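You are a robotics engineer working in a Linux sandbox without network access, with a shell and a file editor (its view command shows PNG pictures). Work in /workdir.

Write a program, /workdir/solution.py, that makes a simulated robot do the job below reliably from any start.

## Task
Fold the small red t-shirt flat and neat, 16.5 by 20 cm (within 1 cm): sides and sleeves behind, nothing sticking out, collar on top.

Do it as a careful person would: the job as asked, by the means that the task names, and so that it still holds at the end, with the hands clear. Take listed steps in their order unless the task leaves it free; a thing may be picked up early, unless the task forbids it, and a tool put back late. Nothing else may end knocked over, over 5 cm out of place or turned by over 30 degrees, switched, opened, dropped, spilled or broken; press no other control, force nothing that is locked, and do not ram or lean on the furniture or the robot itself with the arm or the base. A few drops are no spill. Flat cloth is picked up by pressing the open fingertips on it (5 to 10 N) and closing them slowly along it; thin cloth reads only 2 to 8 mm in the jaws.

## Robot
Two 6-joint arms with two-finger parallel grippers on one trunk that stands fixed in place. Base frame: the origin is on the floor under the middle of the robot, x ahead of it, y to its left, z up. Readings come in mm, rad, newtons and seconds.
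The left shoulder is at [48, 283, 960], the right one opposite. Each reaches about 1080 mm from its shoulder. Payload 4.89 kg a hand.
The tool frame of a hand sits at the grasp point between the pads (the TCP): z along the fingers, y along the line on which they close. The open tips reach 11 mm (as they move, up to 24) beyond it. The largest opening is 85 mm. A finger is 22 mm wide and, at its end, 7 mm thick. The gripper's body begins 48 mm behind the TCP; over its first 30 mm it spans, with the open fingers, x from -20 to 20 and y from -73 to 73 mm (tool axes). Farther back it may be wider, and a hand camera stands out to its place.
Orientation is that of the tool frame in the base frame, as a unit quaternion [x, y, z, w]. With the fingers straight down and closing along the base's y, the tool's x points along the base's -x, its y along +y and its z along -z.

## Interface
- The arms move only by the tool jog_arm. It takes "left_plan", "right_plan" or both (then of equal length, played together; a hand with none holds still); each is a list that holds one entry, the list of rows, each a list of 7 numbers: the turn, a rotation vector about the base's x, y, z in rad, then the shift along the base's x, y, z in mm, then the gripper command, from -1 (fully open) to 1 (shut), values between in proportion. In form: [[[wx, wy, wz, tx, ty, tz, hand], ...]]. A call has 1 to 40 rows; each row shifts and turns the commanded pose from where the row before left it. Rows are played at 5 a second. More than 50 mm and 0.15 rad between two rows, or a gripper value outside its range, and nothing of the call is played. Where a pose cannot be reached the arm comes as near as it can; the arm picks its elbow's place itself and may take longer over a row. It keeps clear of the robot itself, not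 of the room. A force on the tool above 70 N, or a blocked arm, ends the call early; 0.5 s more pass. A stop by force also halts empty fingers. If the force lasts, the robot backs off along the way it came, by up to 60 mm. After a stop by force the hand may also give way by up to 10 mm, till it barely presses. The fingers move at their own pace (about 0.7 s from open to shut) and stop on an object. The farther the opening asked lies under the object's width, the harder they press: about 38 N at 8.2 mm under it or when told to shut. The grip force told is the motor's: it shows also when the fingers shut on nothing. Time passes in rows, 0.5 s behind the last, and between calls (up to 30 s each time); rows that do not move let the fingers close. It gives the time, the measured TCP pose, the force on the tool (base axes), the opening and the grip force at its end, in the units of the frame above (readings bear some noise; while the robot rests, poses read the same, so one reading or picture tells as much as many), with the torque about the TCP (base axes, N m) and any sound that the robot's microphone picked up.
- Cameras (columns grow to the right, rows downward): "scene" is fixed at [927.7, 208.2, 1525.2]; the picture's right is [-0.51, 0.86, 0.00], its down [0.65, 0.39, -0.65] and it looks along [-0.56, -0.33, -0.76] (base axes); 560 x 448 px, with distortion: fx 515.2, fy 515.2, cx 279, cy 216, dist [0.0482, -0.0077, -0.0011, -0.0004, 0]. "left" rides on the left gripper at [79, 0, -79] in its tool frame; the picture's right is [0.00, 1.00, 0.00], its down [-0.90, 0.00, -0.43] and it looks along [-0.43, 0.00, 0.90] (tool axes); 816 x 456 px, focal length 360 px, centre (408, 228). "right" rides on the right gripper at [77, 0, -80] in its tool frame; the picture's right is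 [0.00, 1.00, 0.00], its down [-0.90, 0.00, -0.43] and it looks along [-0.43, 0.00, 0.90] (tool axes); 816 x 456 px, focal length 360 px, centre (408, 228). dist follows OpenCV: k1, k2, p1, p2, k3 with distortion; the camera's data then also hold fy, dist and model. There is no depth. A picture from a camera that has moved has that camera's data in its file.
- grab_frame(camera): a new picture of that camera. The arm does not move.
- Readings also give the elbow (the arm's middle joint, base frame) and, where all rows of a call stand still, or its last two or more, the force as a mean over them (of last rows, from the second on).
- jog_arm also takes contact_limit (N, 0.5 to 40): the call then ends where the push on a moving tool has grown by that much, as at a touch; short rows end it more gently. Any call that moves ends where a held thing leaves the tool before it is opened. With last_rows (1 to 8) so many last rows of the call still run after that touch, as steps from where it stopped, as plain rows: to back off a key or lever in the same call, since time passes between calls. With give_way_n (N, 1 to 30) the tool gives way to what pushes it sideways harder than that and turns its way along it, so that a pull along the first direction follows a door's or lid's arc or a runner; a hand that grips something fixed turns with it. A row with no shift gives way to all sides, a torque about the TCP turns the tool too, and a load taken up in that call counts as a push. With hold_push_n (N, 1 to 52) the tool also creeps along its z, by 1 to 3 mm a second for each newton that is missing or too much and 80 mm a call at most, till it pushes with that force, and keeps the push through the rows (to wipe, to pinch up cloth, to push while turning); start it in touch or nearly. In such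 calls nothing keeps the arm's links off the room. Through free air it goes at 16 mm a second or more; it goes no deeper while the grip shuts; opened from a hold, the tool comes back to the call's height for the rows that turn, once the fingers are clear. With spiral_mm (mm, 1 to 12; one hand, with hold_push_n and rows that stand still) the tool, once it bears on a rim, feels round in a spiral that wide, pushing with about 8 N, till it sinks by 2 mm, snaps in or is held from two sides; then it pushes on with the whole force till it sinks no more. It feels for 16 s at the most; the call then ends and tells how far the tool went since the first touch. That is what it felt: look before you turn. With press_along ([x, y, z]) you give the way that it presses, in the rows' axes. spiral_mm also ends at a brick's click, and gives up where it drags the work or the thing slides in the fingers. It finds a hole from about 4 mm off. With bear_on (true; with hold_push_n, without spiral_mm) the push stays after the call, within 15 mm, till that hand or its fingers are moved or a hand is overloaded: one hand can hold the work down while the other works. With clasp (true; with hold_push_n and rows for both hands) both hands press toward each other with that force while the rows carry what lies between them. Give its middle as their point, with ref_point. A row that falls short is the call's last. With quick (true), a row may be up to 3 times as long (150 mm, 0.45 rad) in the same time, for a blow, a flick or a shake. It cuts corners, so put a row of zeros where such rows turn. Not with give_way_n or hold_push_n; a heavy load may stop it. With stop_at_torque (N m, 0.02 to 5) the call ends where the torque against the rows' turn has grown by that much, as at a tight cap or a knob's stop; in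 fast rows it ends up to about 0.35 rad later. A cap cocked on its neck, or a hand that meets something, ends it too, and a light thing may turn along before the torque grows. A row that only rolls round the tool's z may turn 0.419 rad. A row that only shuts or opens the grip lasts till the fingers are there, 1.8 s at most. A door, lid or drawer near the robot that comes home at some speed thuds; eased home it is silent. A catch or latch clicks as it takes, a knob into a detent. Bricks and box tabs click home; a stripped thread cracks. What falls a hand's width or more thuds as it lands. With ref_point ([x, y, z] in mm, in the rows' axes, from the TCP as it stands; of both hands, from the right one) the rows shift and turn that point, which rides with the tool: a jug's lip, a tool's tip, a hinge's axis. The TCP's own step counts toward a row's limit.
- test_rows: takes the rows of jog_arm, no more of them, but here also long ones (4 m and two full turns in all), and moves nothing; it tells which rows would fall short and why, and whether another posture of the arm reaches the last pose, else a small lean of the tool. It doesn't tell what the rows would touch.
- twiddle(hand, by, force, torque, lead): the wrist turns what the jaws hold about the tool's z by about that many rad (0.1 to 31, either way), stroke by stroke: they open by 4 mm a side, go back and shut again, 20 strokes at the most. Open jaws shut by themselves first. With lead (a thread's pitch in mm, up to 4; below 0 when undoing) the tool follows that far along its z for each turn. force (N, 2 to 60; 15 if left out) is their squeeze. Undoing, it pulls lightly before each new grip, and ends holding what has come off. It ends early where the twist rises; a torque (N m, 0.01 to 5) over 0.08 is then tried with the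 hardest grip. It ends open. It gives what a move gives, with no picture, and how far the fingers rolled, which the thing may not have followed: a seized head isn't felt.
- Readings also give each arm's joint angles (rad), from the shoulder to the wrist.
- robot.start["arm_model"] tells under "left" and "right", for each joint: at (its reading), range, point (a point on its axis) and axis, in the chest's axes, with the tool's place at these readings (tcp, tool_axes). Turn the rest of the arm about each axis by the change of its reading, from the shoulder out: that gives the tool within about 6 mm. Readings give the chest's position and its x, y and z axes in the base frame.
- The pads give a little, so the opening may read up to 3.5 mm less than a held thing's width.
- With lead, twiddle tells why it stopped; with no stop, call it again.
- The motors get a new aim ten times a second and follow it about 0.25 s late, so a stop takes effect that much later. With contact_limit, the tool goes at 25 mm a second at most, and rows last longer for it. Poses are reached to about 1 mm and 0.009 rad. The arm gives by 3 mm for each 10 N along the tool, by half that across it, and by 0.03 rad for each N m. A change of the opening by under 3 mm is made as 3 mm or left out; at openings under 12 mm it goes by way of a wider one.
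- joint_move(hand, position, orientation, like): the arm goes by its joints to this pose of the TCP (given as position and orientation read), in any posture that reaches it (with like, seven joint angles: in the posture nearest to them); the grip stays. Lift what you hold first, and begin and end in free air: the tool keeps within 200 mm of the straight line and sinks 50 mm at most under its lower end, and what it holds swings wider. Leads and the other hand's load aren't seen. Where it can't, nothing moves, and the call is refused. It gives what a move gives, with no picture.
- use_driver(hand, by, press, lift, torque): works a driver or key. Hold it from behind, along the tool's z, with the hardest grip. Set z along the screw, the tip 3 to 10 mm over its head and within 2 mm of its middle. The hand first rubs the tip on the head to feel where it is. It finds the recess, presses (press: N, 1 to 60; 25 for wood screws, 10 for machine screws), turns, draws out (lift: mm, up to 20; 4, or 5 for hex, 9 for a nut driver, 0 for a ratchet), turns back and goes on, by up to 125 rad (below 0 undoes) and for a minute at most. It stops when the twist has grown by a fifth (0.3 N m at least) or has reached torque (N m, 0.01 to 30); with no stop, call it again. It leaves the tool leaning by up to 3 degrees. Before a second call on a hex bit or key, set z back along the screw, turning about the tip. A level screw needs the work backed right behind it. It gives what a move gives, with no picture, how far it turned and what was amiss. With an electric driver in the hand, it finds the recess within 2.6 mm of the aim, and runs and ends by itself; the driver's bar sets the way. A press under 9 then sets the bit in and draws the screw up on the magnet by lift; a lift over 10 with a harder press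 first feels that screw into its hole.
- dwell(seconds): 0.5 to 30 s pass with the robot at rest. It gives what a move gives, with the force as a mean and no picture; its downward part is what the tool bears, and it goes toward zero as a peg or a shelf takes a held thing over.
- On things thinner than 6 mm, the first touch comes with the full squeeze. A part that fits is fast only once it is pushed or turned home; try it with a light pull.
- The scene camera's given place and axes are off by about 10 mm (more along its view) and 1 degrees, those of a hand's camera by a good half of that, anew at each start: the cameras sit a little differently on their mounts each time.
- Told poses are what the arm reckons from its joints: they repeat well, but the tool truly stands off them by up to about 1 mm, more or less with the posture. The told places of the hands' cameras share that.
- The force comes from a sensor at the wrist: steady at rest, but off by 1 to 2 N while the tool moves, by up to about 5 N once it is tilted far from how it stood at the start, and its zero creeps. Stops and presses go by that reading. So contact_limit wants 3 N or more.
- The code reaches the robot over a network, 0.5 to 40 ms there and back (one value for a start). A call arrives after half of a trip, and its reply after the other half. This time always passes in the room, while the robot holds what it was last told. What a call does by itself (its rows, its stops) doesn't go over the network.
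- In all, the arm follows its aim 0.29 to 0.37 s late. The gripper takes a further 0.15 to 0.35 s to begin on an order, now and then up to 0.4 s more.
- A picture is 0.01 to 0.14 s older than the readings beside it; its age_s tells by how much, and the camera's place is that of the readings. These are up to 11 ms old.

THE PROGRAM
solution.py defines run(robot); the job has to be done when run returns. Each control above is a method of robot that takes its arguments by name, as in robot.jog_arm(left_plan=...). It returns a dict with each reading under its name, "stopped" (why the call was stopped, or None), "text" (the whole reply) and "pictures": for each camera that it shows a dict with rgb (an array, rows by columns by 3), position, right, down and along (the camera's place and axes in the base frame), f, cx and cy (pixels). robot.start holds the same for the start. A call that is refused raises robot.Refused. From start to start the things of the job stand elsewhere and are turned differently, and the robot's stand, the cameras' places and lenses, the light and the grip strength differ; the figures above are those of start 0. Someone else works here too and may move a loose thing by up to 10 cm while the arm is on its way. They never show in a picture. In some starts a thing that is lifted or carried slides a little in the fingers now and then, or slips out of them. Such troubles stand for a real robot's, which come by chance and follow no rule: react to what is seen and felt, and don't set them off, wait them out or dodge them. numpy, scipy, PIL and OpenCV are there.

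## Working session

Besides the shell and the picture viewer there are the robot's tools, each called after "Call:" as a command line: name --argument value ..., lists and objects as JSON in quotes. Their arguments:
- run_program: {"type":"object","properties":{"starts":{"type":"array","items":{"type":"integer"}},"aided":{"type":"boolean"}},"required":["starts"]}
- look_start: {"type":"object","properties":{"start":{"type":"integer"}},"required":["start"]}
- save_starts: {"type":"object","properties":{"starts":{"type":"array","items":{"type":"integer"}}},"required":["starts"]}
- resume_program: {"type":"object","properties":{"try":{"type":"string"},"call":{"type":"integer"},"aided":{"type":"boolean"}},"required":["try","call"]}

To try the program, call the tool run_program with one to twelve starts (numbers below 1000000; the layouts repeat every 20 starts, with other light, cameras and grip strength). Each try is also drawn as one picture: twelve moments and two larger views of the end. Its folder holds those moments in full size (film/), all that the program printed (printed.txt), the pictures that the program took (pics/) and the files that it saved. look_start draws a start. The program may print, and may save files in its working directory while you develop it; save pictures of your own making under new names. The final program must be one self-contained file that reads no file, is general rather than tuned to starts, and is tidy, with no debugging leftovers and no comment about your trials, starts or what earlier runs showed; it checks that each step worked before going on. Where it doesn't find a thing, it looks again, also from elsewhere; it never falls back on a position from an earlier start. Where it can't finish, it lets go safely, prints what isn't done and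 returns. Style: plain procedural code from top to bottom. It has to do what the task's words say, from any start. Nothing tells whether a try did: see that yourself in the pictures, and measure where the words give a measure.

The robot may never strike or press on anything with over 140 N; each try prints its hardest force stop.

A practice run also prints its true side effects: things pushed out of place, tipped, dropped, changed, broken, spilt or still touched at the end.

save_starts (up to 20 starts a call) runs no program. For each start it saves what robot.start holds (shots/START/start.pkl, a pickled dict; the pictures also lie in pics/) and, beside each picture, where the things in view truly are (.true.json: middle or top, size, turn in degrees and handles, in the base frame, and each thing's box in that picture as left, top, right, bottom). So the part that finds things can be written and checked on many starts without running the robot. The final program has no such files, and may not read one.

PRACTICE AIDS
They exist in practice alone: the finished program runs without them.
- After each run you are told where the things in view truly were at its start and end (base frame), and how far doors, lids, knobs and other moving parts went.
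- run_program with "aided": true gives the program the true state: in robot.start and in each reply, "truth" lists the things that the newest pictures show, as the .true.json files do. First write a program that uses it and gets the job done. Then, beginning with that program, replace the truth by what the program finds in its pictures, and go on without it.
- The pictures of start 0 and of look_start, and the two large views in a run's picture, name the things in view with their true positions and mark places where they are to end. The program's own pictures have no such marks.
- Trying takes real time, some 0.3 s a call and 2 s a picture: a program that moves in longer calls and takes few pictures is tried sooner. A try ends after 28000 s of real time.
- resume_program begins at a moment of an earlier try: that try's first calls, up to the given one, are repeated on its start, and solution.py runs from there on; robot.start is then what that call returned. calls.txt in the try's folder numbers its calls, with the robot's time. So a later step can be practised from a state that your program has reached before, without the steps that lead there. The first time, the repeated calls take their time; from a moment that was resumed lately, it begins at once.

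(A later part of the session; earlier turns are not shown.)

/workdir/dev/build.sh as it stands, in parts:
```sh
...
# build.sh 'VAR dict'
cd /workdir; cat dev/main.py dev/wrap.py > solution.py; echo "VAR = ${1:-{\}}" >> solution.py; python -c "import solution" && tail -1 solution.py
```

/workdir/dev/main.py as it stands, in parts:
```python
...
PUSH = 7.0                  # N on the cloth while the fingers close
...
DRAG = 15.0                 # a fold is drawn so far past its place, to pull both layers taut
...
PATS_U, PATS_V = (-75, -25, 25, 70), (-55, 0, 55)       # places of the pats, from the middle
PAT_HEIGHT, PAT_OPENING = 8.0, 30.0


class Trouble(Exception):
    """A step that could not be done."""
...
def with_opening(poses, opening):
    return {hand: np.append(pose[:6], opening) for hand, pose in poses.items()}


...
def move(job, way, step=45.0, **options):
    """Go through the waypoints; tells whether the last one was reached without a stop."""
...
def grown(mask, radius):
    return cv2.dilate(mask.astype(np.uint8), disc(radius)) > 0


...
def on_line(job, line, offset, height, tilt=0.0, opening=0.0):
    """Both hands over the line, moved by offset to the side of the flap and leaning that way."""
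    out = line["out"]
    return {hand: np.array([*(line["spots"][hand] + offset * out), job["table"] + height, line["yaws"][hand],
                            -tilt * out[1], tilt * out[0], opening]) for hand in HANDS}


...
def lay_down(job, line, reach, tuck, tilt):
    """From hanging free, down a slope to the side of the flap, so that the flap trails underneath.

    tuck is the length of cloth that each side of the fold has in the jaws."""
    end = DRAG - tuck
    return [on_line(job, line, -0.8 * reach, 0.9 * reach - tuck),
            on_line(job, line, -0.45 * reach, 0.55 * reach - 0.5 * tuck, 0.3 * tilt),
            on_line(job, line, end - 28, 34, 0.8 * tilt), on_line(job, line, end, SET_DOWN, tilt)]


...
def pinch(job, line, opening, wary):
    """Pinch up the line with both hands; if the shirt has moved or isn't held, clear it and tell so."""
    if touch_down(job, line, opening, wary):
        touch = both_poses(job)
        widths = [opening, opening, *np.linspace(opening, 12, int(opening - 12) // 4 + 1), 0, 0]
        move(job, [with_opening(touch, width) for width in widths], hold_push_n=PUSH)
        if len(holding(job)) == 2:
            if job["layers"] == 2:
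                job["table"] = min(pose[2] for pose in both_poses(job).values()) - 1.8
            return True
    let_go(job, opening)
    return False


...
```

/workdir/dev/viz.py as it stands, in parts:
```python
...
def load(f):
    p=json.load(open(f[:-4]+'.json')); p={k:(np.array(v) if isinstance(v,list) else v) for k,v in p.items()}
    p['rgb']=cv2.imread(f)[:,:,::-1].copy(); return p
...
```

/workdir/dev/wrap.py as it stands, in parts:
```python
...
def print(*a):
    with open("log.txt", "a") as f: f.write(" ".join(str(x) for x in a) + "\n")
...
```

View /workdir/pics/t.png

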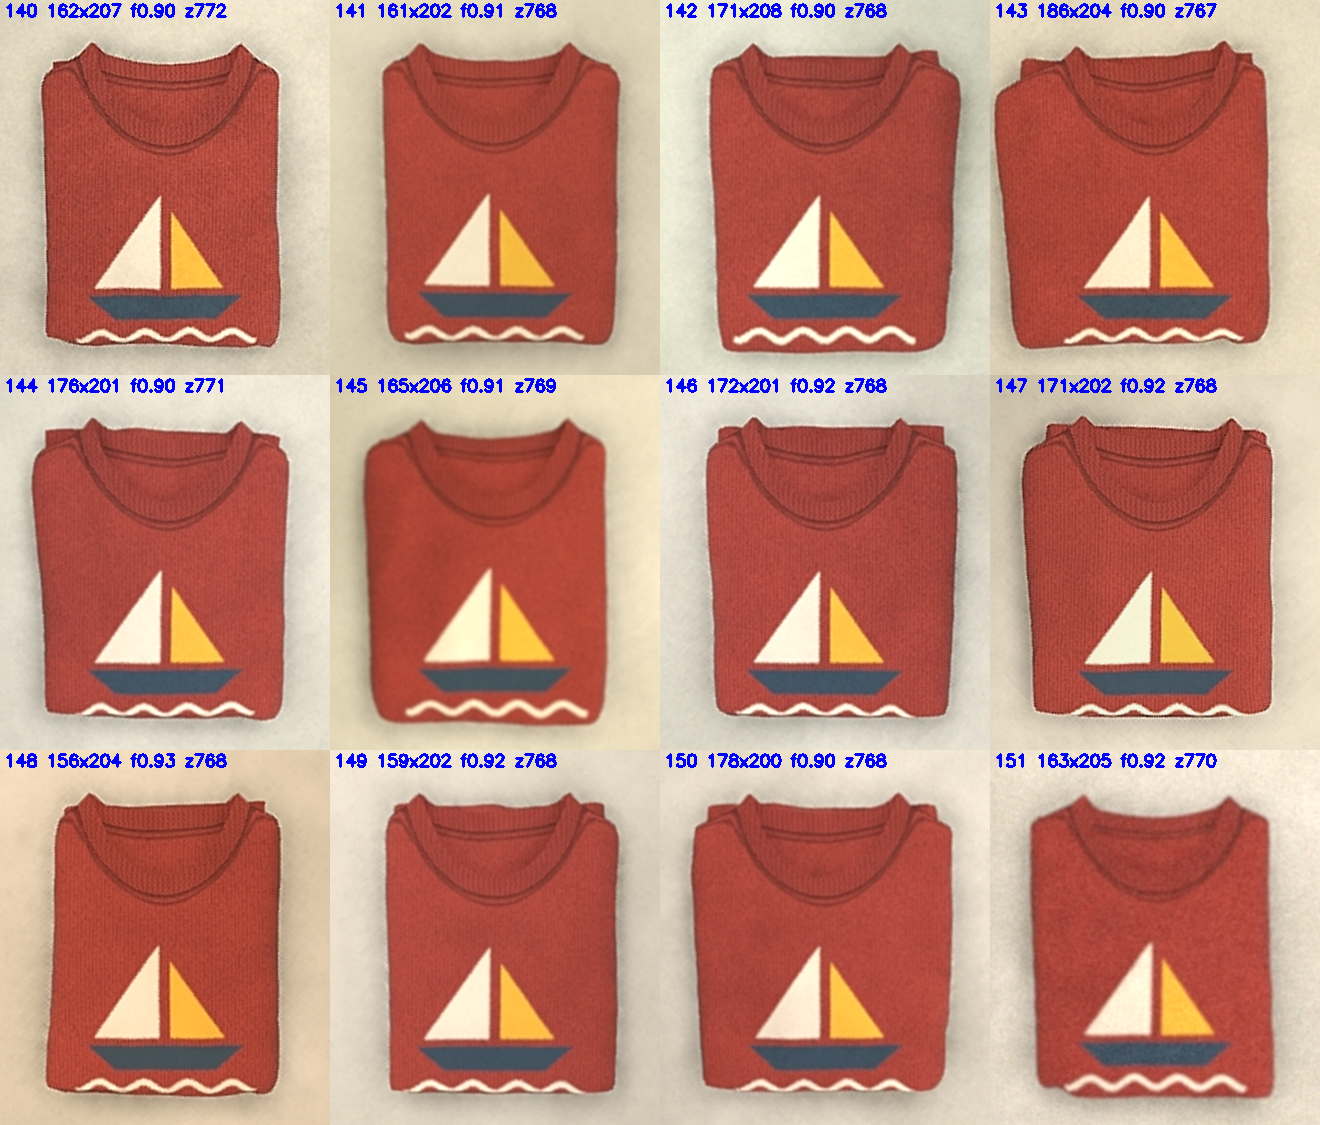

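```bash
cd /workdir && python - <<'EOF'
s=open('dev/main.py').read()
s=s.replace('''        move(job, [with_opening(touch, width) for width in widths], hold_push_n=PUSH)
''','''        inward = np.append(-line["out"], np.zeros(5)) * (ASYM if job["layers"] > 2 else 0)
        move(job, [{hand: np.append((pose + inward * (opening - max(width, 6)) / 2)[:6], width) for hand, pose in touch.items()}
                   for width in widths], hold_push_n=PUSH)
''')
s=s.replace("PAT_HEIGHT, PAT_OPENING = 8.0, 30.0\n","PAT_HEIGHT, PAT_OPENING = 8.0, 30.0\nASYM = 1.0\nSIDE_DRAG = 15.0\n")
s=s.replace("    end = DRAG - tuck\n","    end = (SIDE_DRAG if job['layers'] > 4 else DRAG) - tuck\n")
s=s.replace("on_line(job, line, -0.8 * reach, 0.9 * reach - tuck)","on_line(job, line, -0.8 * reach + 0.4 * less, 0.9 * reach - tuck)").replace("on_line(job, line, -0.45 * reach, 0.55","on_line(job, line, -0.45 * reach + less, 0.55").replace("    return [on_line(job, line, -0.8","    less = end + tuck - DRAG\n    return [on_line(job, line, -0.8")
open('dev/main_asym.py','w').write(s)
EOF
diff dev/main.py dev/main_asym.py; cat dev/main_asym.py dev/wrap.py > solution.py; echo 'VAR = {s:dict(SIDE_DRAG=k) for s,k in zip(range(152,164),[15.,6.]*6)}' >> solution.py; python -c "import solution; print(solution.VAR)"
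```

```text
42a43,44
> ASYM = 1.0
> SIDE_DRAG = 15.0
449,451c451,454
<     end = DRAG - tuck
<     return [on_line(job, line, -0.8 * reach, 0.9 * reach - tuck),
<             on_line(job, line, -0.45 * reach, 0.55 * reach - 0.5 * tuck, 0.3 * tilt),
---
>     end = (SIDE_DRAG if job['layers'] > 4 else DRAG) - tuck
>     less = end + tuck - DRAG
>     return [on_line(job, line, -0.8 * reach + 0.4 * less, 0.9 * reach - tuck),
>             on_line(job, line, -0.45 * reach + less, 0.55 * reach - 0.5 * tuck, 0.3 * tilt),
525c528,530
<         move(job, [with_opening(touch, width) for width in widths], hold_push_n=PUSH)
---
>         inward = np.append(-line["out"], np.zeros(5)) * (ASYM if job["layers"] > 2 else 0)
>         move(job, [{hand: np.append((pose + inward * (opening - max(width, 6)) / 2)[:6], width) for hand, pose in touch.items()}
>                    for width in widths], hold_push_n=PUSH)
{152: {'SIDE_DRAG': 15.0}, 153: {'SIDE_DRAG': 6.0}, 154: {'SIDE_DRAG': 15.0}, 155: {'SIDE_DRAG': 6.0}, 156: {'SIDE_DRAG': 15.0}, 157: {'SIDE_DRAG': 6.0}, 158: {'SIDE_DRAG': 15.0}, 159: {'SIDE_DRAG': 6.0}, 160: {'SIDE_DRAG': 15.0}, 161: {'SIDE_DRAG': 6.0}, 162: {'SIDE_DRAG': 15.0}, 163: {'SIDE_DRAG': 6.0}}
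```

Call:
run_program --starts '[152,153,154,155,156,157,158,159,160,161,162,163]' --aided true

```text
start 152: the program ran to its end; ended at 145 s after 58 calls; force stops 0; side effects: none; picture: runs/017_start152/film.png
truly, at the start (base frame, mm): small red t-shirt middle [559.0, -101.0, 742.0], its own corners (two of the hem, then the upper outer ends) [[376.0, 76.0, 742.0], [336.0, -223.0, 742.0], [628.0, -342.0, 743.0], [689.0, 114.0, 743.0]], the middle of its top edge [737.0, -124.0, 742.0], 100% lying open
truly, at the end (base frame, mm): small red t-shirt middle [529.0, -91.0, 751.0], its own corners (two of the hem, then the upper outer ends) [[603.0, -150.0, 742.0], [590.0, -153.0, 742.0], [565.0, -68.0, 741.0], [526.0, -104.0, 747.0]], the middle of its top edge [603.0, -154.0, 750.0], 27% lying open

start 153: the program ran to its end; ended at 142 s after 58 calls; force stops 0; side effects: none; picture: runs/017_start153/film.png
truly, at the start (base frame, mm): small red t-shirt middle [465.0, -23.0, 742.0], its own corners (two of the hem, then the upper outer ends) [[246.0, 106.0, 742.0], [276.0, -193.0, 743.0], [588.0, -242.0, 743.0], [542.0, 216.0, 743.0]], the middle of its top edge [644.0, -5.0, 742.0], 100% lying open
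truly, at the end (base frame, mm): small red t-shirt middle [420.0, -23.0, 751.0], its own corners (two of the hem, then the upper outer ends) [[490.0, -75.0, 741.0], [463.0, -102.0, 741.0], [456.0, -5.0, 741.0], [414.0, -36.0, 745.0]], the middle of its top edge [495.0, -89.0, 751.0], 27% lying open

start 154: the program ran to its end; ended at 149 s after 58 calls; force stops 0; side effects: none; picture: runs/017_start154/film.png
truly, at the start (base frame, mm): small red t-shirt middle [550.0, 126.0, 742.0], its own corners (two of the hem, then the upper outer ends) [[319.0, 233.0, 742.0], [379.0, -62.0, 742.0], [694.0, -80.0, 743.0], [603.0, 371.0, 743.0]], the middle of its top edge [726.0, 161.0, 742.0], 100% lying open
truly, at the end (base frame, mm): small red t-shirt middle [520.0, 114.0, 751.0], its own corners (two of the hem, then the upper outer ends) [[579.0, 193.0, 742.0], [585.0, 154.0, 741.0], [518.0, 125.0, 749.0], [540.0, 102.0, 741.0]], the middle of its top edge [593.0, 176.0, 752.0], 28% lying open

start 155: the program ran to its end; ended at 144 s after 58 calls; force stops 0; side effects: none; picture: runs/017_start155/film.png
truly, at the start (base frame, mm): small red t-shirt middle [465.0, -25.0, 742.0], its own corners (two of the hem, then the upper outer ends) [[276.0, 146.0, 742.0], [246.0, -154.0, 742.0], [542.0, -264.0, 743.0], [588.0, 194.0, 743.0]], the middle of its top edge [644.0, -43.0, 742.0], 100% lying open; yellow gumdrop middle [950.0, -185.0, 750.0], turned 0.0 degrees; red gumdrop middle [1005.0, -185.0, 750.0], turned 0.0 degrees
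truly, at the end (base frame, mm): small red t-shirt middle [428.0, -15.0, 751.0], its own corners (two of the hem, then the upper outer ends) [[486.0, -79.0, 744.0], [477.0, -96.0, 746.0], [460.0, -1.0, 741.0], [421.0, -33.0, 748.0]], the middle of its top edge [500.0, -83.0, 750.0], 27% lying open

start 156: the program ran to its end; ended at 144 s after 58 calls; force stops 0; side effects: none; picture: runs/017_start156/film.png
truly, at the start (base frame, mm): small red t-shirt middle [444.0, 24.0, 742.0], its own corners (two of the hem, then the upper outer ends) [[224.0, 152.0, 742.0], [257.0, -148.0, 743.0], [569.0, -193.0, 743.0], [519.0, 264.0, 743.0]], the middle of its top edge [623.0, 44.0, 742.0], 100% lying open
truly, at the end (base frame, mm): small red t-shirt middle [411.0, 10.0, 752.0], its own corners (two of the hem, then the upper outer ends) [[467.0, 89.0, 742.0], [483.0, 38.0, 749.0], [420.0, 30.0, 750.0], [419.0, 8.0, 741.0]], the middle of its top edge [483.0, 75.0, 748.0], 28% lying open

start 157: the program ran to its end; ended at 147 s after 58 calls; force stops 0; side effects: none; picture: runs/017_start157/film.png
truly, at the start (base frame, mm): small red t-shirt middle [572.0, 34.0, 742.0], its own corners (two of the hem, then the upper outer ends) [[391.0, 213.0, 742.0], [347.0, -85.0, 742.0], [638.0, -208.0, 743.0], [705.0, 247.0, 743.0]], the middle of its top edge [750.0, 8.0, 742.0], 100% lying open
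truly, at the end (base frame, mm): small red t-shirt middle [537.0, 27.0, 751.0], its own corners (two of the hem, then the upper outer ends) [[595.0, 85.0, 742.0], [605.0, 84.0, 742.0], [544.0, 48.0, 754.0], [568.0, 9.0, 741.0]], the middle of its top edge [615.0, 94.0, 748.0], 27% lying open

start 158: the program ran to its end; ended at 144 s after 58 calls; force stops 0; side effects: none; picture: runs/017_start158/film.png
truly, at the start (base frame, mm): small red t-shirt middle [455.0, -12.0, 742.0], its own corners (two of the hem, then the upper outer ends) [[218.0, 80.0, 742.0], [297.0, -211.0, 742.0], [613.0, -208.0, 743.0], [493.0, 237.0, 743.0]], the middle of its top edge [629.0, 35.0, 742.0], 100% lying open
truly, at the end (base frame, mm): small red t-shirt middle [425.0, -27.0, 751.0], its own corners (two of the hem, then the upper outer ends) [[481.0, 56.0, 742.0], [498.0, 28.0, 742.0], [418.0, 4.0, 750.0], [442.0, -40.0, 741.0]], the middle of its top edge [493.0, 39.0, 750.0], 28% lying open

start 159: the program ran to its end; ended at 145 s after 58 calls; force stops 0; side effects: none; picture: runs/017_start159/film.png
truly, at the start (base frame, mm): small red t-shirt middle [495.0, 19.0, 742.0], its own corners (two of the hem, then the upper outer ends) [[259.0, 111.0, 742.0], [337.0, -180.0, 742.0], [653.0, -177.0, 743.0], [533.0, 268.0, 743.0]], the middle of its top edge [670.0, 66.0, 742.0], 100% lying open
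truly, at the end (base frame, mm): small red t-shirt middle [456.0, 12.0, 751.0], its own corners (two of the hem, then the upper outer ends) [[511.0, 90.0, 742.0], [514.0, 73.0, 741.0], [465.0, 29.0, 750.0], [480.0, -5.0, 741.0]], the middle of its top edge [532.0, 74.0, 751.0], 27% lying open

start 160: the program ran to its end; ended at 144 s after 58 calls; force stops 0; side effects: none; picture: runs/017_start160/film.png
truly, at the start (base frame, mm): small red t-shirt middle [567.0, 31.0, 742.0], its own corners (two of the hem, then the upper outer ends) [[333.0, 132.0, 742.0], [401.0, -162.0, 742.0], [717.0, -171.0, 743.0], [613.0, 278.0, 743.0]], the middle of its top edge [742.0, 71.0, 742.0], 100% lying open
truly, at the end (base frame, mm): small red t-shirt middle [535.0, 20.0, 751.0], its own corners (two of the hem, then the upper outer ends) [[590.0, 90.0, 742.0], [594.0, 65.0, 743.0], [530.0, 49.0, 749.0], [570.0, 3.0, 741.0]], the middle of its top edge [608.0, 85.0, 748.0], 27% lying open

start 161: the program ran to its end; ended at 145 s after 58 calls; force stops 0; side effects: none; picture: runs/017_start161/film.png
truly, at the start (base frame, mm): small red t-shirt middle [596.0, -98.0, 742.0], its own corners (two of the hem, then the upper outer ends) [[390.0, 52.0, 742.0], [391.0, -249.0, 742.0], [698.0, -328.0, 743.0], [696.0, 133.0, 743.0]], the middle of its top edge [776.0, -97.0, 742.0], 100% lying open
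truly, at the end (base frame, mm): small red t-shirt middle [555.0, -97.0, 752.0], its own corners (two of the hem, then the upper outer ends) [[624.0, -161.0, 742.0], [611.0, -161.0, 742.0], [594.0, -75.0, 741.0], [553.0, -113.0, 749.0]], the middle of its top edge [627.0, -164.0, 751.0], 26% lying open

start 162: the program ran to its end; ended at 143 s after 58 calls; force stops 0; side effects: none; picture: runs/017_start162/film.png
truly, at the start (base frame, mm): small red t-shirt middle [473.0, -41.0, 742.0], its own corners (two of the hem, then the upper outer ends) [[264.0, 104.0, 742.0], [272.0, -197.0, 742.0], [580.0, -268.0, 743.0], [567.0, 192.0, 743.0]], the middle of its top edge [653.0, -36.0, 742.0], 100% lying open; yellow gumdrop middle [950.0, -185.0, 750.0], turned 0.0 degrees
truly, at the end (base frame, mm): small red t-shirt middle [439.0, -35.0, 751.0], its own corners (two of the hem, then the upper outer ends) [[506.0, -96.0, 742.0], [457.0, -109.0, 752.0], [477.0, -19.0, 741.0], [434.0, -47.0, 748.0]], the middle of its top edge [516.0, -96.0, 749.0], 27% lying open

start 163: the program ran to its end; ended at 177 s after 73 calls; force stops 0; side effects: none; picture: runs/017_start163/film.png
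truly, at the start (base frame, mm): small red t-shirt middle [489.0, 60.0, 742.0], its own corners (two of the hem, then the upper outer ends) [[252.0, 154.0, 742.0], [329.0, -138.0, 742.0], [645.0, -137.0, 743.0], [528.0, 308.0, 743.0]], the middle of its top edge [663.0, 106.0, 742.0], 100% lying open
truly, at the end (base frame, mm): small red t-shirt middle [415.0, 48.0, 752.0], its own corners (two of the hem, then the upper outer ends) [[475.0, 117.0, 741.0], [473.0, 100.0, 742.0], [417.0, 55.0, 745.0], [457.0, 26.0, 741.0]], the middle of its top edge [495.0, 110.0, 746.0], 26% lying open
```

```bash
cd /workdir; SV=0 python dev/fin.py "runs/017_*"; for d in runs/017_*; do echo "== $d"; grep -E "^(look|stroke|Not|Trace|pinch)" $d/log.txt | sed -E 's/look \[[^]]*\] [-0-9.]+//' | cut -c1-170 | awk '/^pinch/{printf "%s", $0; next}{print}'; grep -E "^moved" $d/log.txt | cut -d' ' -f2| tr '\n' ' '; grep -oE "'top_z': [0-9.]+" $d/log.txt | cut -d' ' -f2 | tail -5| tr '\n' ' '; echo; done;python dev/roll.py "runs/017_*"
```

```text
152 {'SIDE_DRAG': 15.0} own 164x202 f0.92 hull 166x201 f0.93 med 158 T 769.0 [[82, 3, 2], [75, -8, 2], [-1, 39, 1], [-6, -14, 7], [85, 0, 10]]
153 {'SIDE_DRAG': 6.0} own 166x203 f0.92 hull 165x204 f0.93 med 162 T 772.0 [[72, 7, 1], [70, -31, 1], [0, 37, 1], [-11, -14, 5], [85, 0, 11]]
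154 {'SIDE_DRAG': 15.0} own 170x200 f0.92 hull 172x200 f0.92 med 166 T 770.0 [[83, 20, 2], [61, -12, 1], [-8, 13, 9], [-8, -19, 1], [82, -2, 12]]
155 {'SIDE_DRAG': 6.0} own 161x205 f0.91 hull 163x205 f0.91 med 156 T 769.0 [[74, -7, 4], [79, -25, 6], [0, 30, 1], [-5, -20, 8], [87, 0, 10]]
156 {'SIDE_DRAG': 15.0} own 168x204 f0.93 hull 170x204 f0.92 med 163 T 771.0 [[81, 21, 2], [59, -27, 9], [7, 9, 10], [-9, -6, 1], [84, 0, 8]]
157 {'SIDE_DRAG': 6.0} own 162x207 f0.93 hull 164x207 f0.91 med 158 T 771.0 [[69, 2, 2], [75, -5, 2], [6, 10, 14], [-3, -35, 1], [90, -5, 8]]
158 {'SIDE_DRAG': 15.0} own 170x202 f0.90 hull 173x201 f0.90 med 162 T 769.0 [[87, 19, 2], [79, -12, 2], [5, 27, 10], [-9, -21, 1], [83, -1, 10]]
159 {'SIDE_DRAG': 6.0} own 160x206 f0.90 hull 163x203 f0.91 med 159 T 770.0 [[81, 26, 2], [72, 12, 1], [6, 12, 10], [-6, -23, 1], [86, 0, 11]]
160 {'SIDE_DRAG': 15.0} own 163x205 f0.93 hull 166x205 f0.92 med 160 T 770.0 [[75, 17, 2], [60, -3, 3], [3, 29, 9], [0, -32, 1], [84, 1, 8]]
161 {'SIDE_DRAG': 6.0} own 159x203 f0.91 hull 160x201 f0.92 med 156 T 770.0 [[80, -1, 2], [70, -10, 2], [-1, 42, 1], [-5, -14, 9], [84, -1, 11]]
162 {'SIDE_DRAG': 15.0} own 160x206 f0.93 hull 160x205 f0.94 med 158 T 769.0 [[75, -7, 2], [47, -49, 12], [3, 32, 1], [-11, -18, 8], [83, 0, 9]]
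163 {'SIDE_DRAG': 6.0} own 159x208 f0.91 hull 159x208 f0.91 med 154 T 771.0 [[75, 16, 1], [62, 4, 2], [-9, 8, 5], [1, -41, 1], [85, -3, 6]]
== runs/017_start152
pinch True 740.2 [4.0, 4.5] [[-102.0, 110.0], [-102.0, -110.0]] 386 x 204 f0.80 crease -97.5 edges [147.5 164.5 137.5] [150.5 195.5 139.5]
pinch True 740.2 [7.7, 8.0] [[-78.0, -80.0], [53.0, -80.0]] 275 x 206 f0.82 crease -96.5 edges [146.5 178.5 139.5] [81.5 80.5 79.5]
pinch True 740.2 [6.1, 6.4] [[-76.0, 73.0], [52.0, 75.0]] 159 x 202 f0.93 crease -98.5 edges [72.5 73.5 72.5] [77.5 80.5 83.5]
 164 x 202 f0.92 crease -99.5 edges [76.5 75.5 76.5] [78.5 80.5 82.5]
0 0 225 0 0 0 774.0 769.0 769.0 769.0 769.0 
== runs/017_start153
pinch True 740.3 [3.9, 4.5] [[-102.0, 110.0], [-102.0, -110.0]] 385 x 206 f0.77 crease -96.5 edges [150.5 143.5 141.5] [149.5 193.5 140.5]
pinch True 740.3 [6.9, 6.0] [[-77.0, -80.0], [53.0, -81.0]] 269 x 205 f0.80 crease -96.5 edges [146.5 152.5 139.5] [82.5 79.5 81.5]
pinch True 740.3 [6.0, 6.3] [[-76.0, 73.0], [54.0, 74.0]] 159 x 206 f0.91 crease -102.5 edges [73.5 74.5 73.5] [80.5 77.5 80.5]
 166 x 203 f0.92 crease -104.5 edges [79.5 78.5 77.5] [79.5 80.5 83.5]
80 18 49 4 66 4 777.0 772.0 772.0 772.0 772.0 
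== runs/017_start154
pinch True 740.3 [4.3, 4.0] [[-102.0, 110.0], [-102.0, -110.0]] 386 x 205 f0.78 crease -97.5 edges [149.5 193.5 143.5] [141.5 147.5 140.5]
pinch True 740.3 [5.9, 7.3] [[53.0, 80.0], [-78.0, 81.0]] 268 x 202 f0.82 crease -96.5 edges [77.5 78.5 80.5] [145.5 160.5 135.5]
pinch True 740.3 [6.3, 6.9] [[53.0, -75.0], [-76.0, -77.0]] 164 x 205 f0.92 crease -98.5 edges [81.5 83.5 85.5] [78.5 76.5 74.5]
 170 x 200 f0.92 crease -98.5 edges [82.5 84.5 88.5] [78.5 78.5 77.5]
0 0 0 0 0 0 775.0 770.0 770.0 770.0 770.0 
== runs/017_start155
pinch True 740.7 [5.3, 5.3] [[-102.0, 110.0], [-102.0, -110.0]] 384 x 206 f0.77 crease -98.5 edges [145.5 148.5 142.5] [149.5 188.5 139.5]
pinch True 740.7 [7.7, 6.8] [[-78.0, -80.0], [52.0, -80.0]] 272 x 206 f0.80 crease -98.5 edges [146.5 158.5 144.5] [78.5 79.5 81.5]
pinch True 740.7 [7.7, 6.8] [[-78.0, 76.0], [52.0, 74.0]] 158 x 207 f0.91 crease -99.5 edges [74.5 74.5 74.5] [73.5 77.5 79.5]
 161 x 205 f0.91 crease -103.5 edges [77.5 75.5 74.5] [74.5 78.5 82.5]
0 0 0 0 438 0 773.0 769.0 769.0 769.0 769.0 
== runs/017_start156
pinch True 740.4 [4.5, 3.5] [[-102.0, 110.0], [-102.0, -110.0]] 380 x 206 f0.78 crease -99.5 edges [149.5 191.5 140.5] [151.5 134.5 139.5]
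pinch True 740.4 [6.3, 6.6] [[53.0, 80.0], [-80.0, 81.0]] 262 x 206 f0.81 crease -103.5 edges [79.5 79.5 80.5] [145.5 142.5 126.5]
pinch True 740.4 [7.3, 7.7] [[53.0, -75.0], [-84.0, -75.0]] 164 x 204 f0.92 crease -104.5 edges [79.5 80.5 82.5] [72.5 76.5 76.5]
 168 x 204 f0.93 crease -106.5 edges [79.5 81.5 84.5] [76.5 79.5 80.5]
0 0 41 0 0 0 776.0 771.0 771.0 771.0 771.0 
== runs/017_start157
pinch True 740.6 [3.5, 3.8] [[-102.0, 110.0], [-102.0, -110.0]] 385 x 207 f0.75 crease -102.5 edges [146.5 191.5 136.5] [149.5 134.5 139.5]
pinch True 740.6 [6.6, 6.6] [[54.0, 80.0], [-83.0, 81.0]] 270 x 208 f0.80 crease -102.5 edges [79.5 78.5 77.5] [145.5 155.5 138.5]
pinch True 740.6 [6.6, 6.6] [[54.0, -76.0], [-82.0, -75.0]] 158 x 207 f0.92 crease -103.5 edges [77.5 75.5 74.5] [72.5 77.5 78.5]
 162 x 207 f0.93 crease -104.5 edges [79.5 77.5 78.5] [74.5 78.5 80.5]
0 0 133 0 0 0 776.0 771.0 771.0 771.0 771.0 
== runs/017_start158
pinch True 740.5 [4.6, 3.0] [[-102.0, 109.0], [-102.0, -110.0]] 384 x 204 f0.77 crease -97.5 edges [149.5 192.5 134.5] [142.5 132.5 141.5]
pinch True 740.5 [6.1, 7.2] [[52.0, 81.0], [-78.0, 81.0]] 262 x 200 f0.82 crease -97.5 edges [78.5 79.5 81.5] [145.5 134.5 136.5]
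pinch True 740.5 [6.8, 6.5] [[52.0, -74.0], [-78.0, -77.0]] 167 x 202 f0.91 crease -98.5 edges [77.5 78.5 80.5] [75.5 78.5 81.5]
 170 x 202 f0.90 crease -99.0 edges [79.5 79.5 83.5] [76.5 80.5 83.5]
0 0 1 0 51 0 775.0 769.0 769.0 769.0 769.0 
== runs/017_start159
pinch True 740.1 [4.0, 3.2] [[-102.0, 108.0], [-102.0, -109.0]] 381 x 205 f0.76 crease -96.5 edges [148.5 190.5 135.5] [147.5 141.5 143.5]
pinch True 740.1 [6.1, 6.4] [[53.0, 80.0], [-76.0, 80.0]] 271 x 203 f0.81 crease -96.5 edges [79.5 81.5 82.5] [146.5 156.5 144.5]
pinch True 740.1 [6.4, 6.4] [[52.0, -72.0], [-76.0, -75.0]] 158 x 204 f0.91 crease -102.0 edges [80.5 83.5 85.5] [70.5 70.5 69.5]
 160 x 206 f0.90 crease -100.5 edges [81.5 83.5 85.5] [70.5 72.5 72.5]
0 0 0 0 381 0 775.0 770.0 770.0 770.0 770.0 
== runs/017_start160
pinch True 740.7 [4.1, 4.3] [[-102.0, 109.0], [-102.0, -110.0]] 386 x 206 f0.77 crease -101.5 edges [150.5 195.5 140.5] [144.5 143.5 137.5]
pinch True 740.7 [6.7, 7.2] [[53.0, 80.0], [-82.0, 81.0]] 277 x 207 f0.79 crease -104.5 edges [80.5 78.5 82.5] [147.5 166.5 136.5]
pinch True 740.7 [6.4, 6.4] [[53.0, -74.0], [-85.0, -76.0]] 160 x 205 f0.93 crease -107.5 edges [80.5 79.5 83.5] [73.5 74.5 73.5]
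 163 x 205 f0.93 crease -107.5 edges [81.5 82.5 87.5] [74.5 74.5 72.5]
0 0 0 0 0 0 776.0 770.0 770.0 770.0 770.0 
== runs/017_start161
pinch True 740.0 [4.4, 3.6] [[-102.0, 110.0], [-102.0, -110.0]] 385 x 205 f0.77 crease -97.5 edges [145.5 148.5 137.5] [149.5 192.5 141.5]
pinch True 740.0 [8.0, 6.4] [[-78.0, -80.0], [53.0, -80.0]] 275 x 205 f0.79 crease -96.5 edges [144.5 157.5 136.5] [83.5 84.5 82.5]
pinch True 740.0 [6.4, 6.4] [[-77.0, 70.0], [52.0, 72.0]] 154 x 202 f0.92 crease -99.5 edges [71.5 71.5 69.5] [75.5 78.5 81.5]
 159 x 203 f0.91 crease -100.5 edges [74.5 73.5 72.5] [75.5 79.5 83.5]
0 0 0 0 46 0 778.0 770.0 770.0 770.0 770.0 
== runs/017_start162
pinch True 740.5 [4.0, 3.2] [[-102.0, 109.0], [-102.0, -109.0]] 387 x 207 f0.77 crease -99.5 edges [149.5 143.5 139.5] [149.5 192.5 135.5]
pinch True 740.5 [6.8, 8.0] [[-80.0, -80.0], [52.0, -80.0]] 272 x 203 f0.83 crease -98.5 edges [146.5 155.5 142.5] [80.5 82.5 80.5]
pinch True 740.5 [7.2, 6.4] [[-78.0, 73.0], [52.0, 72.0]] 158 x 205 f0.92 crease -102.5 edges [74.5 71.5 66.5] [78.5 81.5 82.5]
 160 x 206 f0.93 crease -105.5 edges [76.5 73.5 69.5] [78.5 82.5 83.5]
10 0 0 0 0 0 775.0 769.0 769.0 769.0 769.0 
== runs/017_start163
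pinch True 740.4 [4.0, 4.0] [[-102.0, 109.0], [-102.0, -110.0]] 380 x 212 f0.76 crease -108.5 edges [147.5 202.5 147.5] [149.5 118.5 134.5]
pinch True 740.4 [4.0, 4.0] [[-102.0, 110.0], [-102.0, -109.0]] 380 x 210 f0.76 crease -104.5 edges [145.5 196.5 144.5] [150.5 128.5 136.5]
pinch True 740.4 [6.4, 7.2] [[52.0, 81.0], [-84.0, 80.0]] 269 x 212 f0.79 crease -105.5 edges [79.5 82.5 84.5] [145.5 139.5 137.5]
pinch True 740.4 [6.4, 5.2] [[53.0, -69.0], [-86.0, -75.0]] 156 x 210 f0.90 crease -107.5 edges [79.5 79.5 80.5] [72.5 69.5 62.5]
 159 x 208 f0.91 crease -108.5 edges [80.5 81.5 82.5] [73.5 70.5 66.5]
0 0 0 0 0 0 0 0 778.0 771.0 771.0 771.0 771.0 
 161 op [6.4, 6.4] roll [-8 -6 -1] w 150 | hem1 [-24, -23, -28, -9, -10] z12 | sl1 [34, 28, 32, 39, 39] z1| neck [1, 4, -90, 4, 0] | hem2 [-75, 1, -2] sl2 [-28, -17, -18]
 157 op [6.6, 6.6] roll [-2 -3 -3] w 153 | hem1 [-10, -9, -6, -2, -2] z6 | sl1 [31, 29, 31, 35, 34] z1| neck [7, 9, -92, 9, 5] | hem2 [-70, 8, 4] sl2 [-20, -6, -8]
 153 op [6.0, 6.3] roll [-2 -2 -1] w 152 | hem1 [-37, -37, -36, -34, -34] z2 | sl1 [31, 27, 30, 31, 31] z1| neck [1, 2, -89, 6, 0] | hem2 [-69, 4, 0] sl2 [-23, -22, -22]
 155 op [7.7, 6.8] roll [-5 -2 -2] w 152 | hem1 [-33, -31, -34, -22, -24] z15 | sl1 [28, 26, 28, 31, 31] z1| neck [1, 3, -97, 5, 3] | hem2 [-75, -5, -7] sl2 [-25, -16, -17]
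 158 op [6.8, 6.5] roll [-1 -1 -1] w 157 | hem1 [-20, -20, -21, -18, -18] z2 | sl1 [22, 23, 24, 28, 27] z1| neck [0, 2, -92, 7, 2] | hem2 [-75, 14, 11] sl2 [-31, -17, -18]
 162 op [7.2, 6.4] roll [-2 -1  2] w 153 | hem1 [-51, -49, -65, -30, -34] z26 | sl1 [32, 30, 31, 43, 41] z1| neck [3, 7, -90, 16, 12] | hem2 [-73, 8, 5] sl2 [-24, -9, -11]
 152 op [6.1, 6.4] roll [-4  0  4] w 154 | hem1 [-18, -17, -24, 1, 0] z13 | sl1 [33, 31, 33, 45, 45] z1| neck [2, 3, -85, 15, 11] | hem2 [-70, 13, 10] sl2 [-25, -7, -8]
 156 op [7.3, 7.7] roll [0 1 2] w 157 | hem1 [-16, -16, -15, -10, -10] z7 | sl1 [13, 13, 13, 13, 13] z1| neck [1, 3, -86, 13, 8] | hem2 [-81, 40, 34] sl2 [-25, -2, -2]
 160 op [6.4, 6.4] roll [0 1 1] w 154 | hem1 [-13, -12, -12, -6, -6] z3 | sl1 [35, 34, 37, 44, 42] z1| neck [2, 4, -87, 15, 13] | hem2 [-72, 20, 17] sl2 [-23, -16, -16]
 159 op [6.4, 6.4] roll [1 2 3] w 154 | hem1 [-28, -28, -26, -24, -23] z2 | sl1 [23, 23, 24, 25, 25] z1| neck [3, 6, -95, 5, 2] | hem2 [-68, -7, -9] sl2 [-24, -9, -9]
 154 op [6.3, 6.9] roll [4 5 5] w 160 | hem1 [-12, -12, -10, -9, -9] z2 | sl1 [25, 25, 27, 29, 29] z1| neck [0, 3, -90, 14, 10] | hem2 [-63, 23, 21] sl2 [-21, -3, -4]
 163 op [6.4, 7.2] roll [-5 11  1] w 222 | hem1 [-136, -134, -128, -124, -125] z10 | sl1 [-157, -155, -155, -149, -149] z1| neck [-1, 0, -73, 12, 12] | hem2 [-60, 47, 45] sl2 [-41, -18, -18]
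```

View /workdir/pics/t.png

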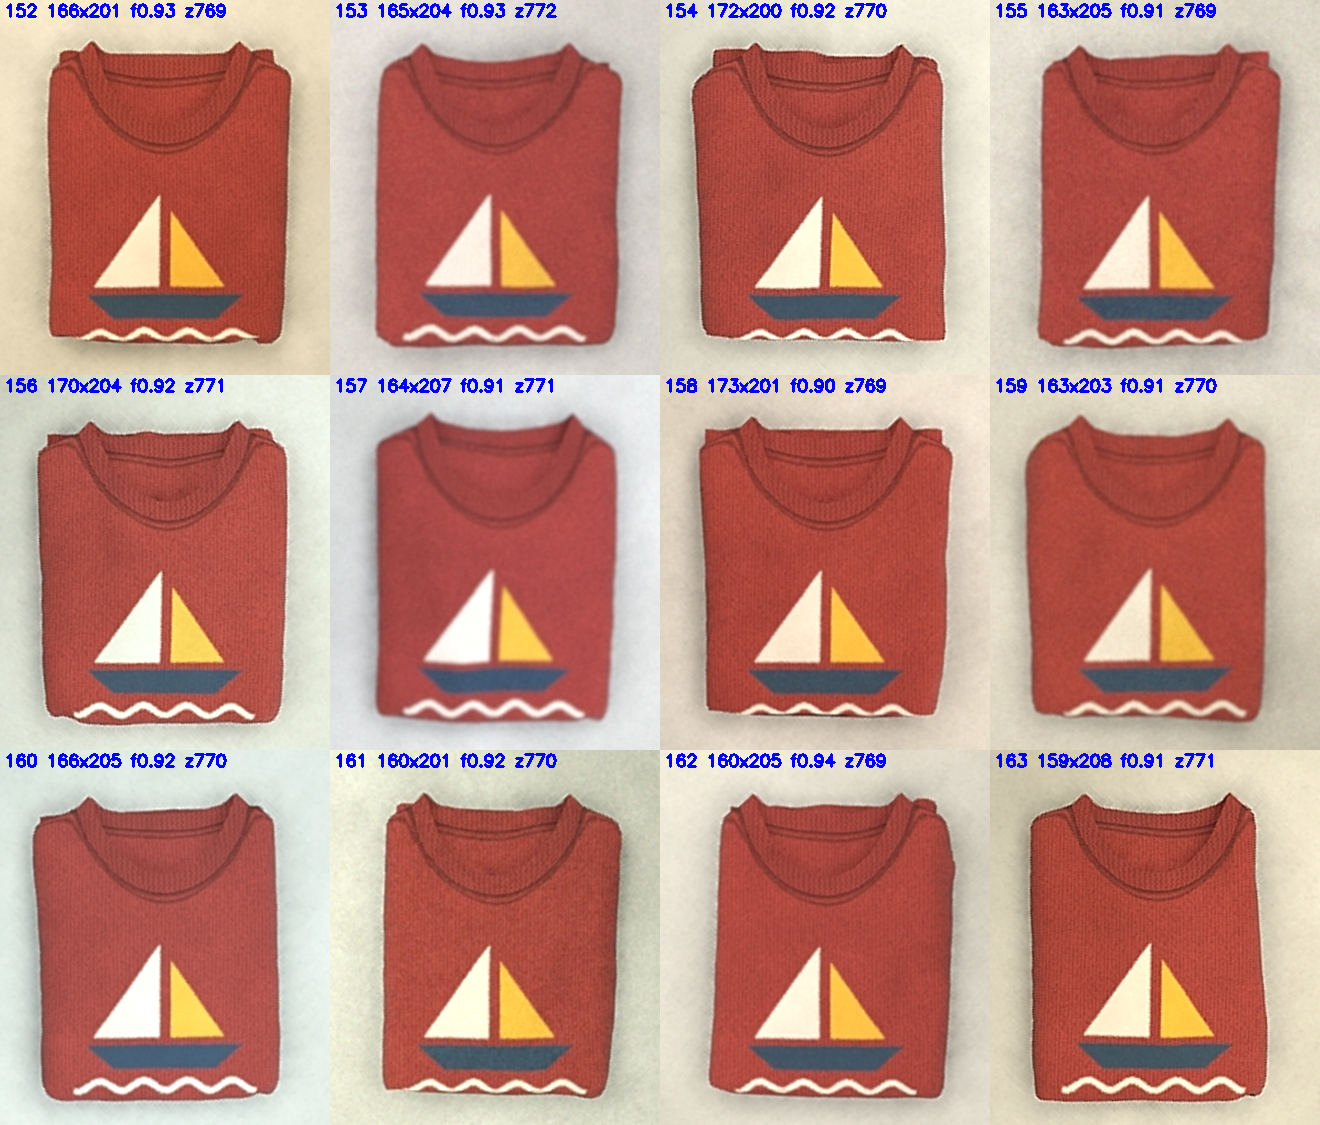

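```bash
cd /workdir && cat > dev/mv.py <<'EOF'
import sys,glob,numpy as np; sys.path.insert(0,'dev')
from main import *
fs=sorted(glob.glob('runs/01[5-7]_*/mv[1-6].npz'))
D=[(f,int(f[-5]),dict(np.load(f))) for f in fs]
rng=np.random.default_rng(0)
for tol in (9,12,15):
  for k,name in ((1,'half hover'),(2,'half touch'),(3,'s1 hover'),(4,'s1 touch'),(5,'s2 hover'),(6,'s2 touch')):
    null=[];sh={15:[],25:[],40:[],80:[]}
    for f,n,d in D:
        if n!=k: continue
        a=~grown(d['red'],tol); b=~grown(~d['red'],tol)
        w=lambda a,b:(d['seen']&np.where(d['view'],a,b)).sum()
        null.append(w(a,b))
        for r in sh:
            for t in rng.uniform(0,6.28,3):
                s=(int(r*np.cos(t)),int(r*np.sin(t))); sh[r].append(w(np.roll(a,s,(0,1)),np.roll(b,s,(0,1))))
    print(tol,name,np.sort(null)[-4:],{r:np.percentile(v,[5,30,70]).astype(int).tolist() for r,v in sh.items()})
EOF
python dev/mv.py
```

```text
9 half hover [ 0  0 10 80] {15: [309, 640, 1189], 25: [2379, 2913, 4445], 40: [5640, 6854, 8680], 80: [12599, 16064, 19626]}
9 half touch [ 0  0  0 18] {15: [63, 132, 578], 25: [458, 807, 2072], 40: [1128, 2518, 4084], 80: [4355, 5534, 6799]}
9 s1 hover [ 77 109 133 225] {15: [65, 231, 826], 25: [370, 943, 2673], 40: [1535, 3520, 6497], 80: [3888, 6759, 13266]}
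9 s1 touch [ 0  4 19 28] {15: [0, 64, 528], 25: [18, 338, 1768], 40: [217, 1200, 3382], 80: [444, 2457, 5609]}
9 s2 hover [ 99 381 438 476] {15: [142, 355, 1048], 25: [912, 1714, 2943], 40: [1938, 3144, 5957], 80: [3313, 7104, 12886]}
9 s2 touch [ 3  4 16 33] {15: [0, 46, 495], 25: [12, 492, 1659], 40: [124, 1067, 2848], 80: [515, 2190, 4979]}
12 half hover [ 0  0 10 80] {15: [0, 82, 371], 25: [1342, 1951, 3037], 40: [4613, 5763, 7664], 80: [11663, 15095, 18252]}
12 half touch [ 0  0  0 18] {15: [0, 10, 80], 25: [291, 412, 1463], 40: [904, 1414, 3316], 80: [2250, 4698, 6513]}
12 s1 hover [ 13  49  49 113] {15: [4, 43, 366], 25: [90, 438, 1896], 40: [803, 2807, 5344], 80: [2358, 6186, 11743]}
12 s1 touch [0 0 0 4] {15: [0, 4, 77], 25: [0, 221, 1382], 40: [37, 953, 2757], 80: [251, 2206, 5307]}
12 s2 hover [ 66 262 329 370] {15: [26, 102, 378], 25: [503, 1006, 1980], 40: [1336, 2751, 5160], 80: [4329, 6607, 10988]}
12 s2 touch [0 0 2 4] {15: [0, 4, 452], 25: [0, 126, 1088], 40: [41, 897, 2766], 80: [464, 1754, 3927]}
15 half hover [ 0  0 10 80] {15: [0, 0, 1], 25: [762, 1299, 2095], 40: [3552, 4343, 6535], 80: [10569, 12988, 17340]}
15 half touch [ 0  0  0 18] {15: [0, 0, 0], 25: [139, 234, 963], 40: [463, 986, 2620], 80: [1530, 4575, 6180]}
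15 s1 hover [ 1  1 30 49] {15: [0, 0, 64], 25: [25, 411, 1638], 40: [453, 1479, 4690], 80: [2414, 6693, 12151]}
15 s1 touch [0 0 0 4] {15: [0, 0, 5], 25: [0, 59, 828], 40: [3, 554, 2430], 80: [65, 1665, 4773]}
15 s2 hover [ 66 180 269 338] {15: [0, 19, 167], 25: [218, 575, 1221], 40: [988, 1996, 4272], 80: [3205, 5801, 10313]}
15 s2 touch [0 0 0 4] {15: [0, 0, 189], 25: [0, 58, 633], 40: [1, 265, 2353], 80: [349, 1492, 3868]}
```

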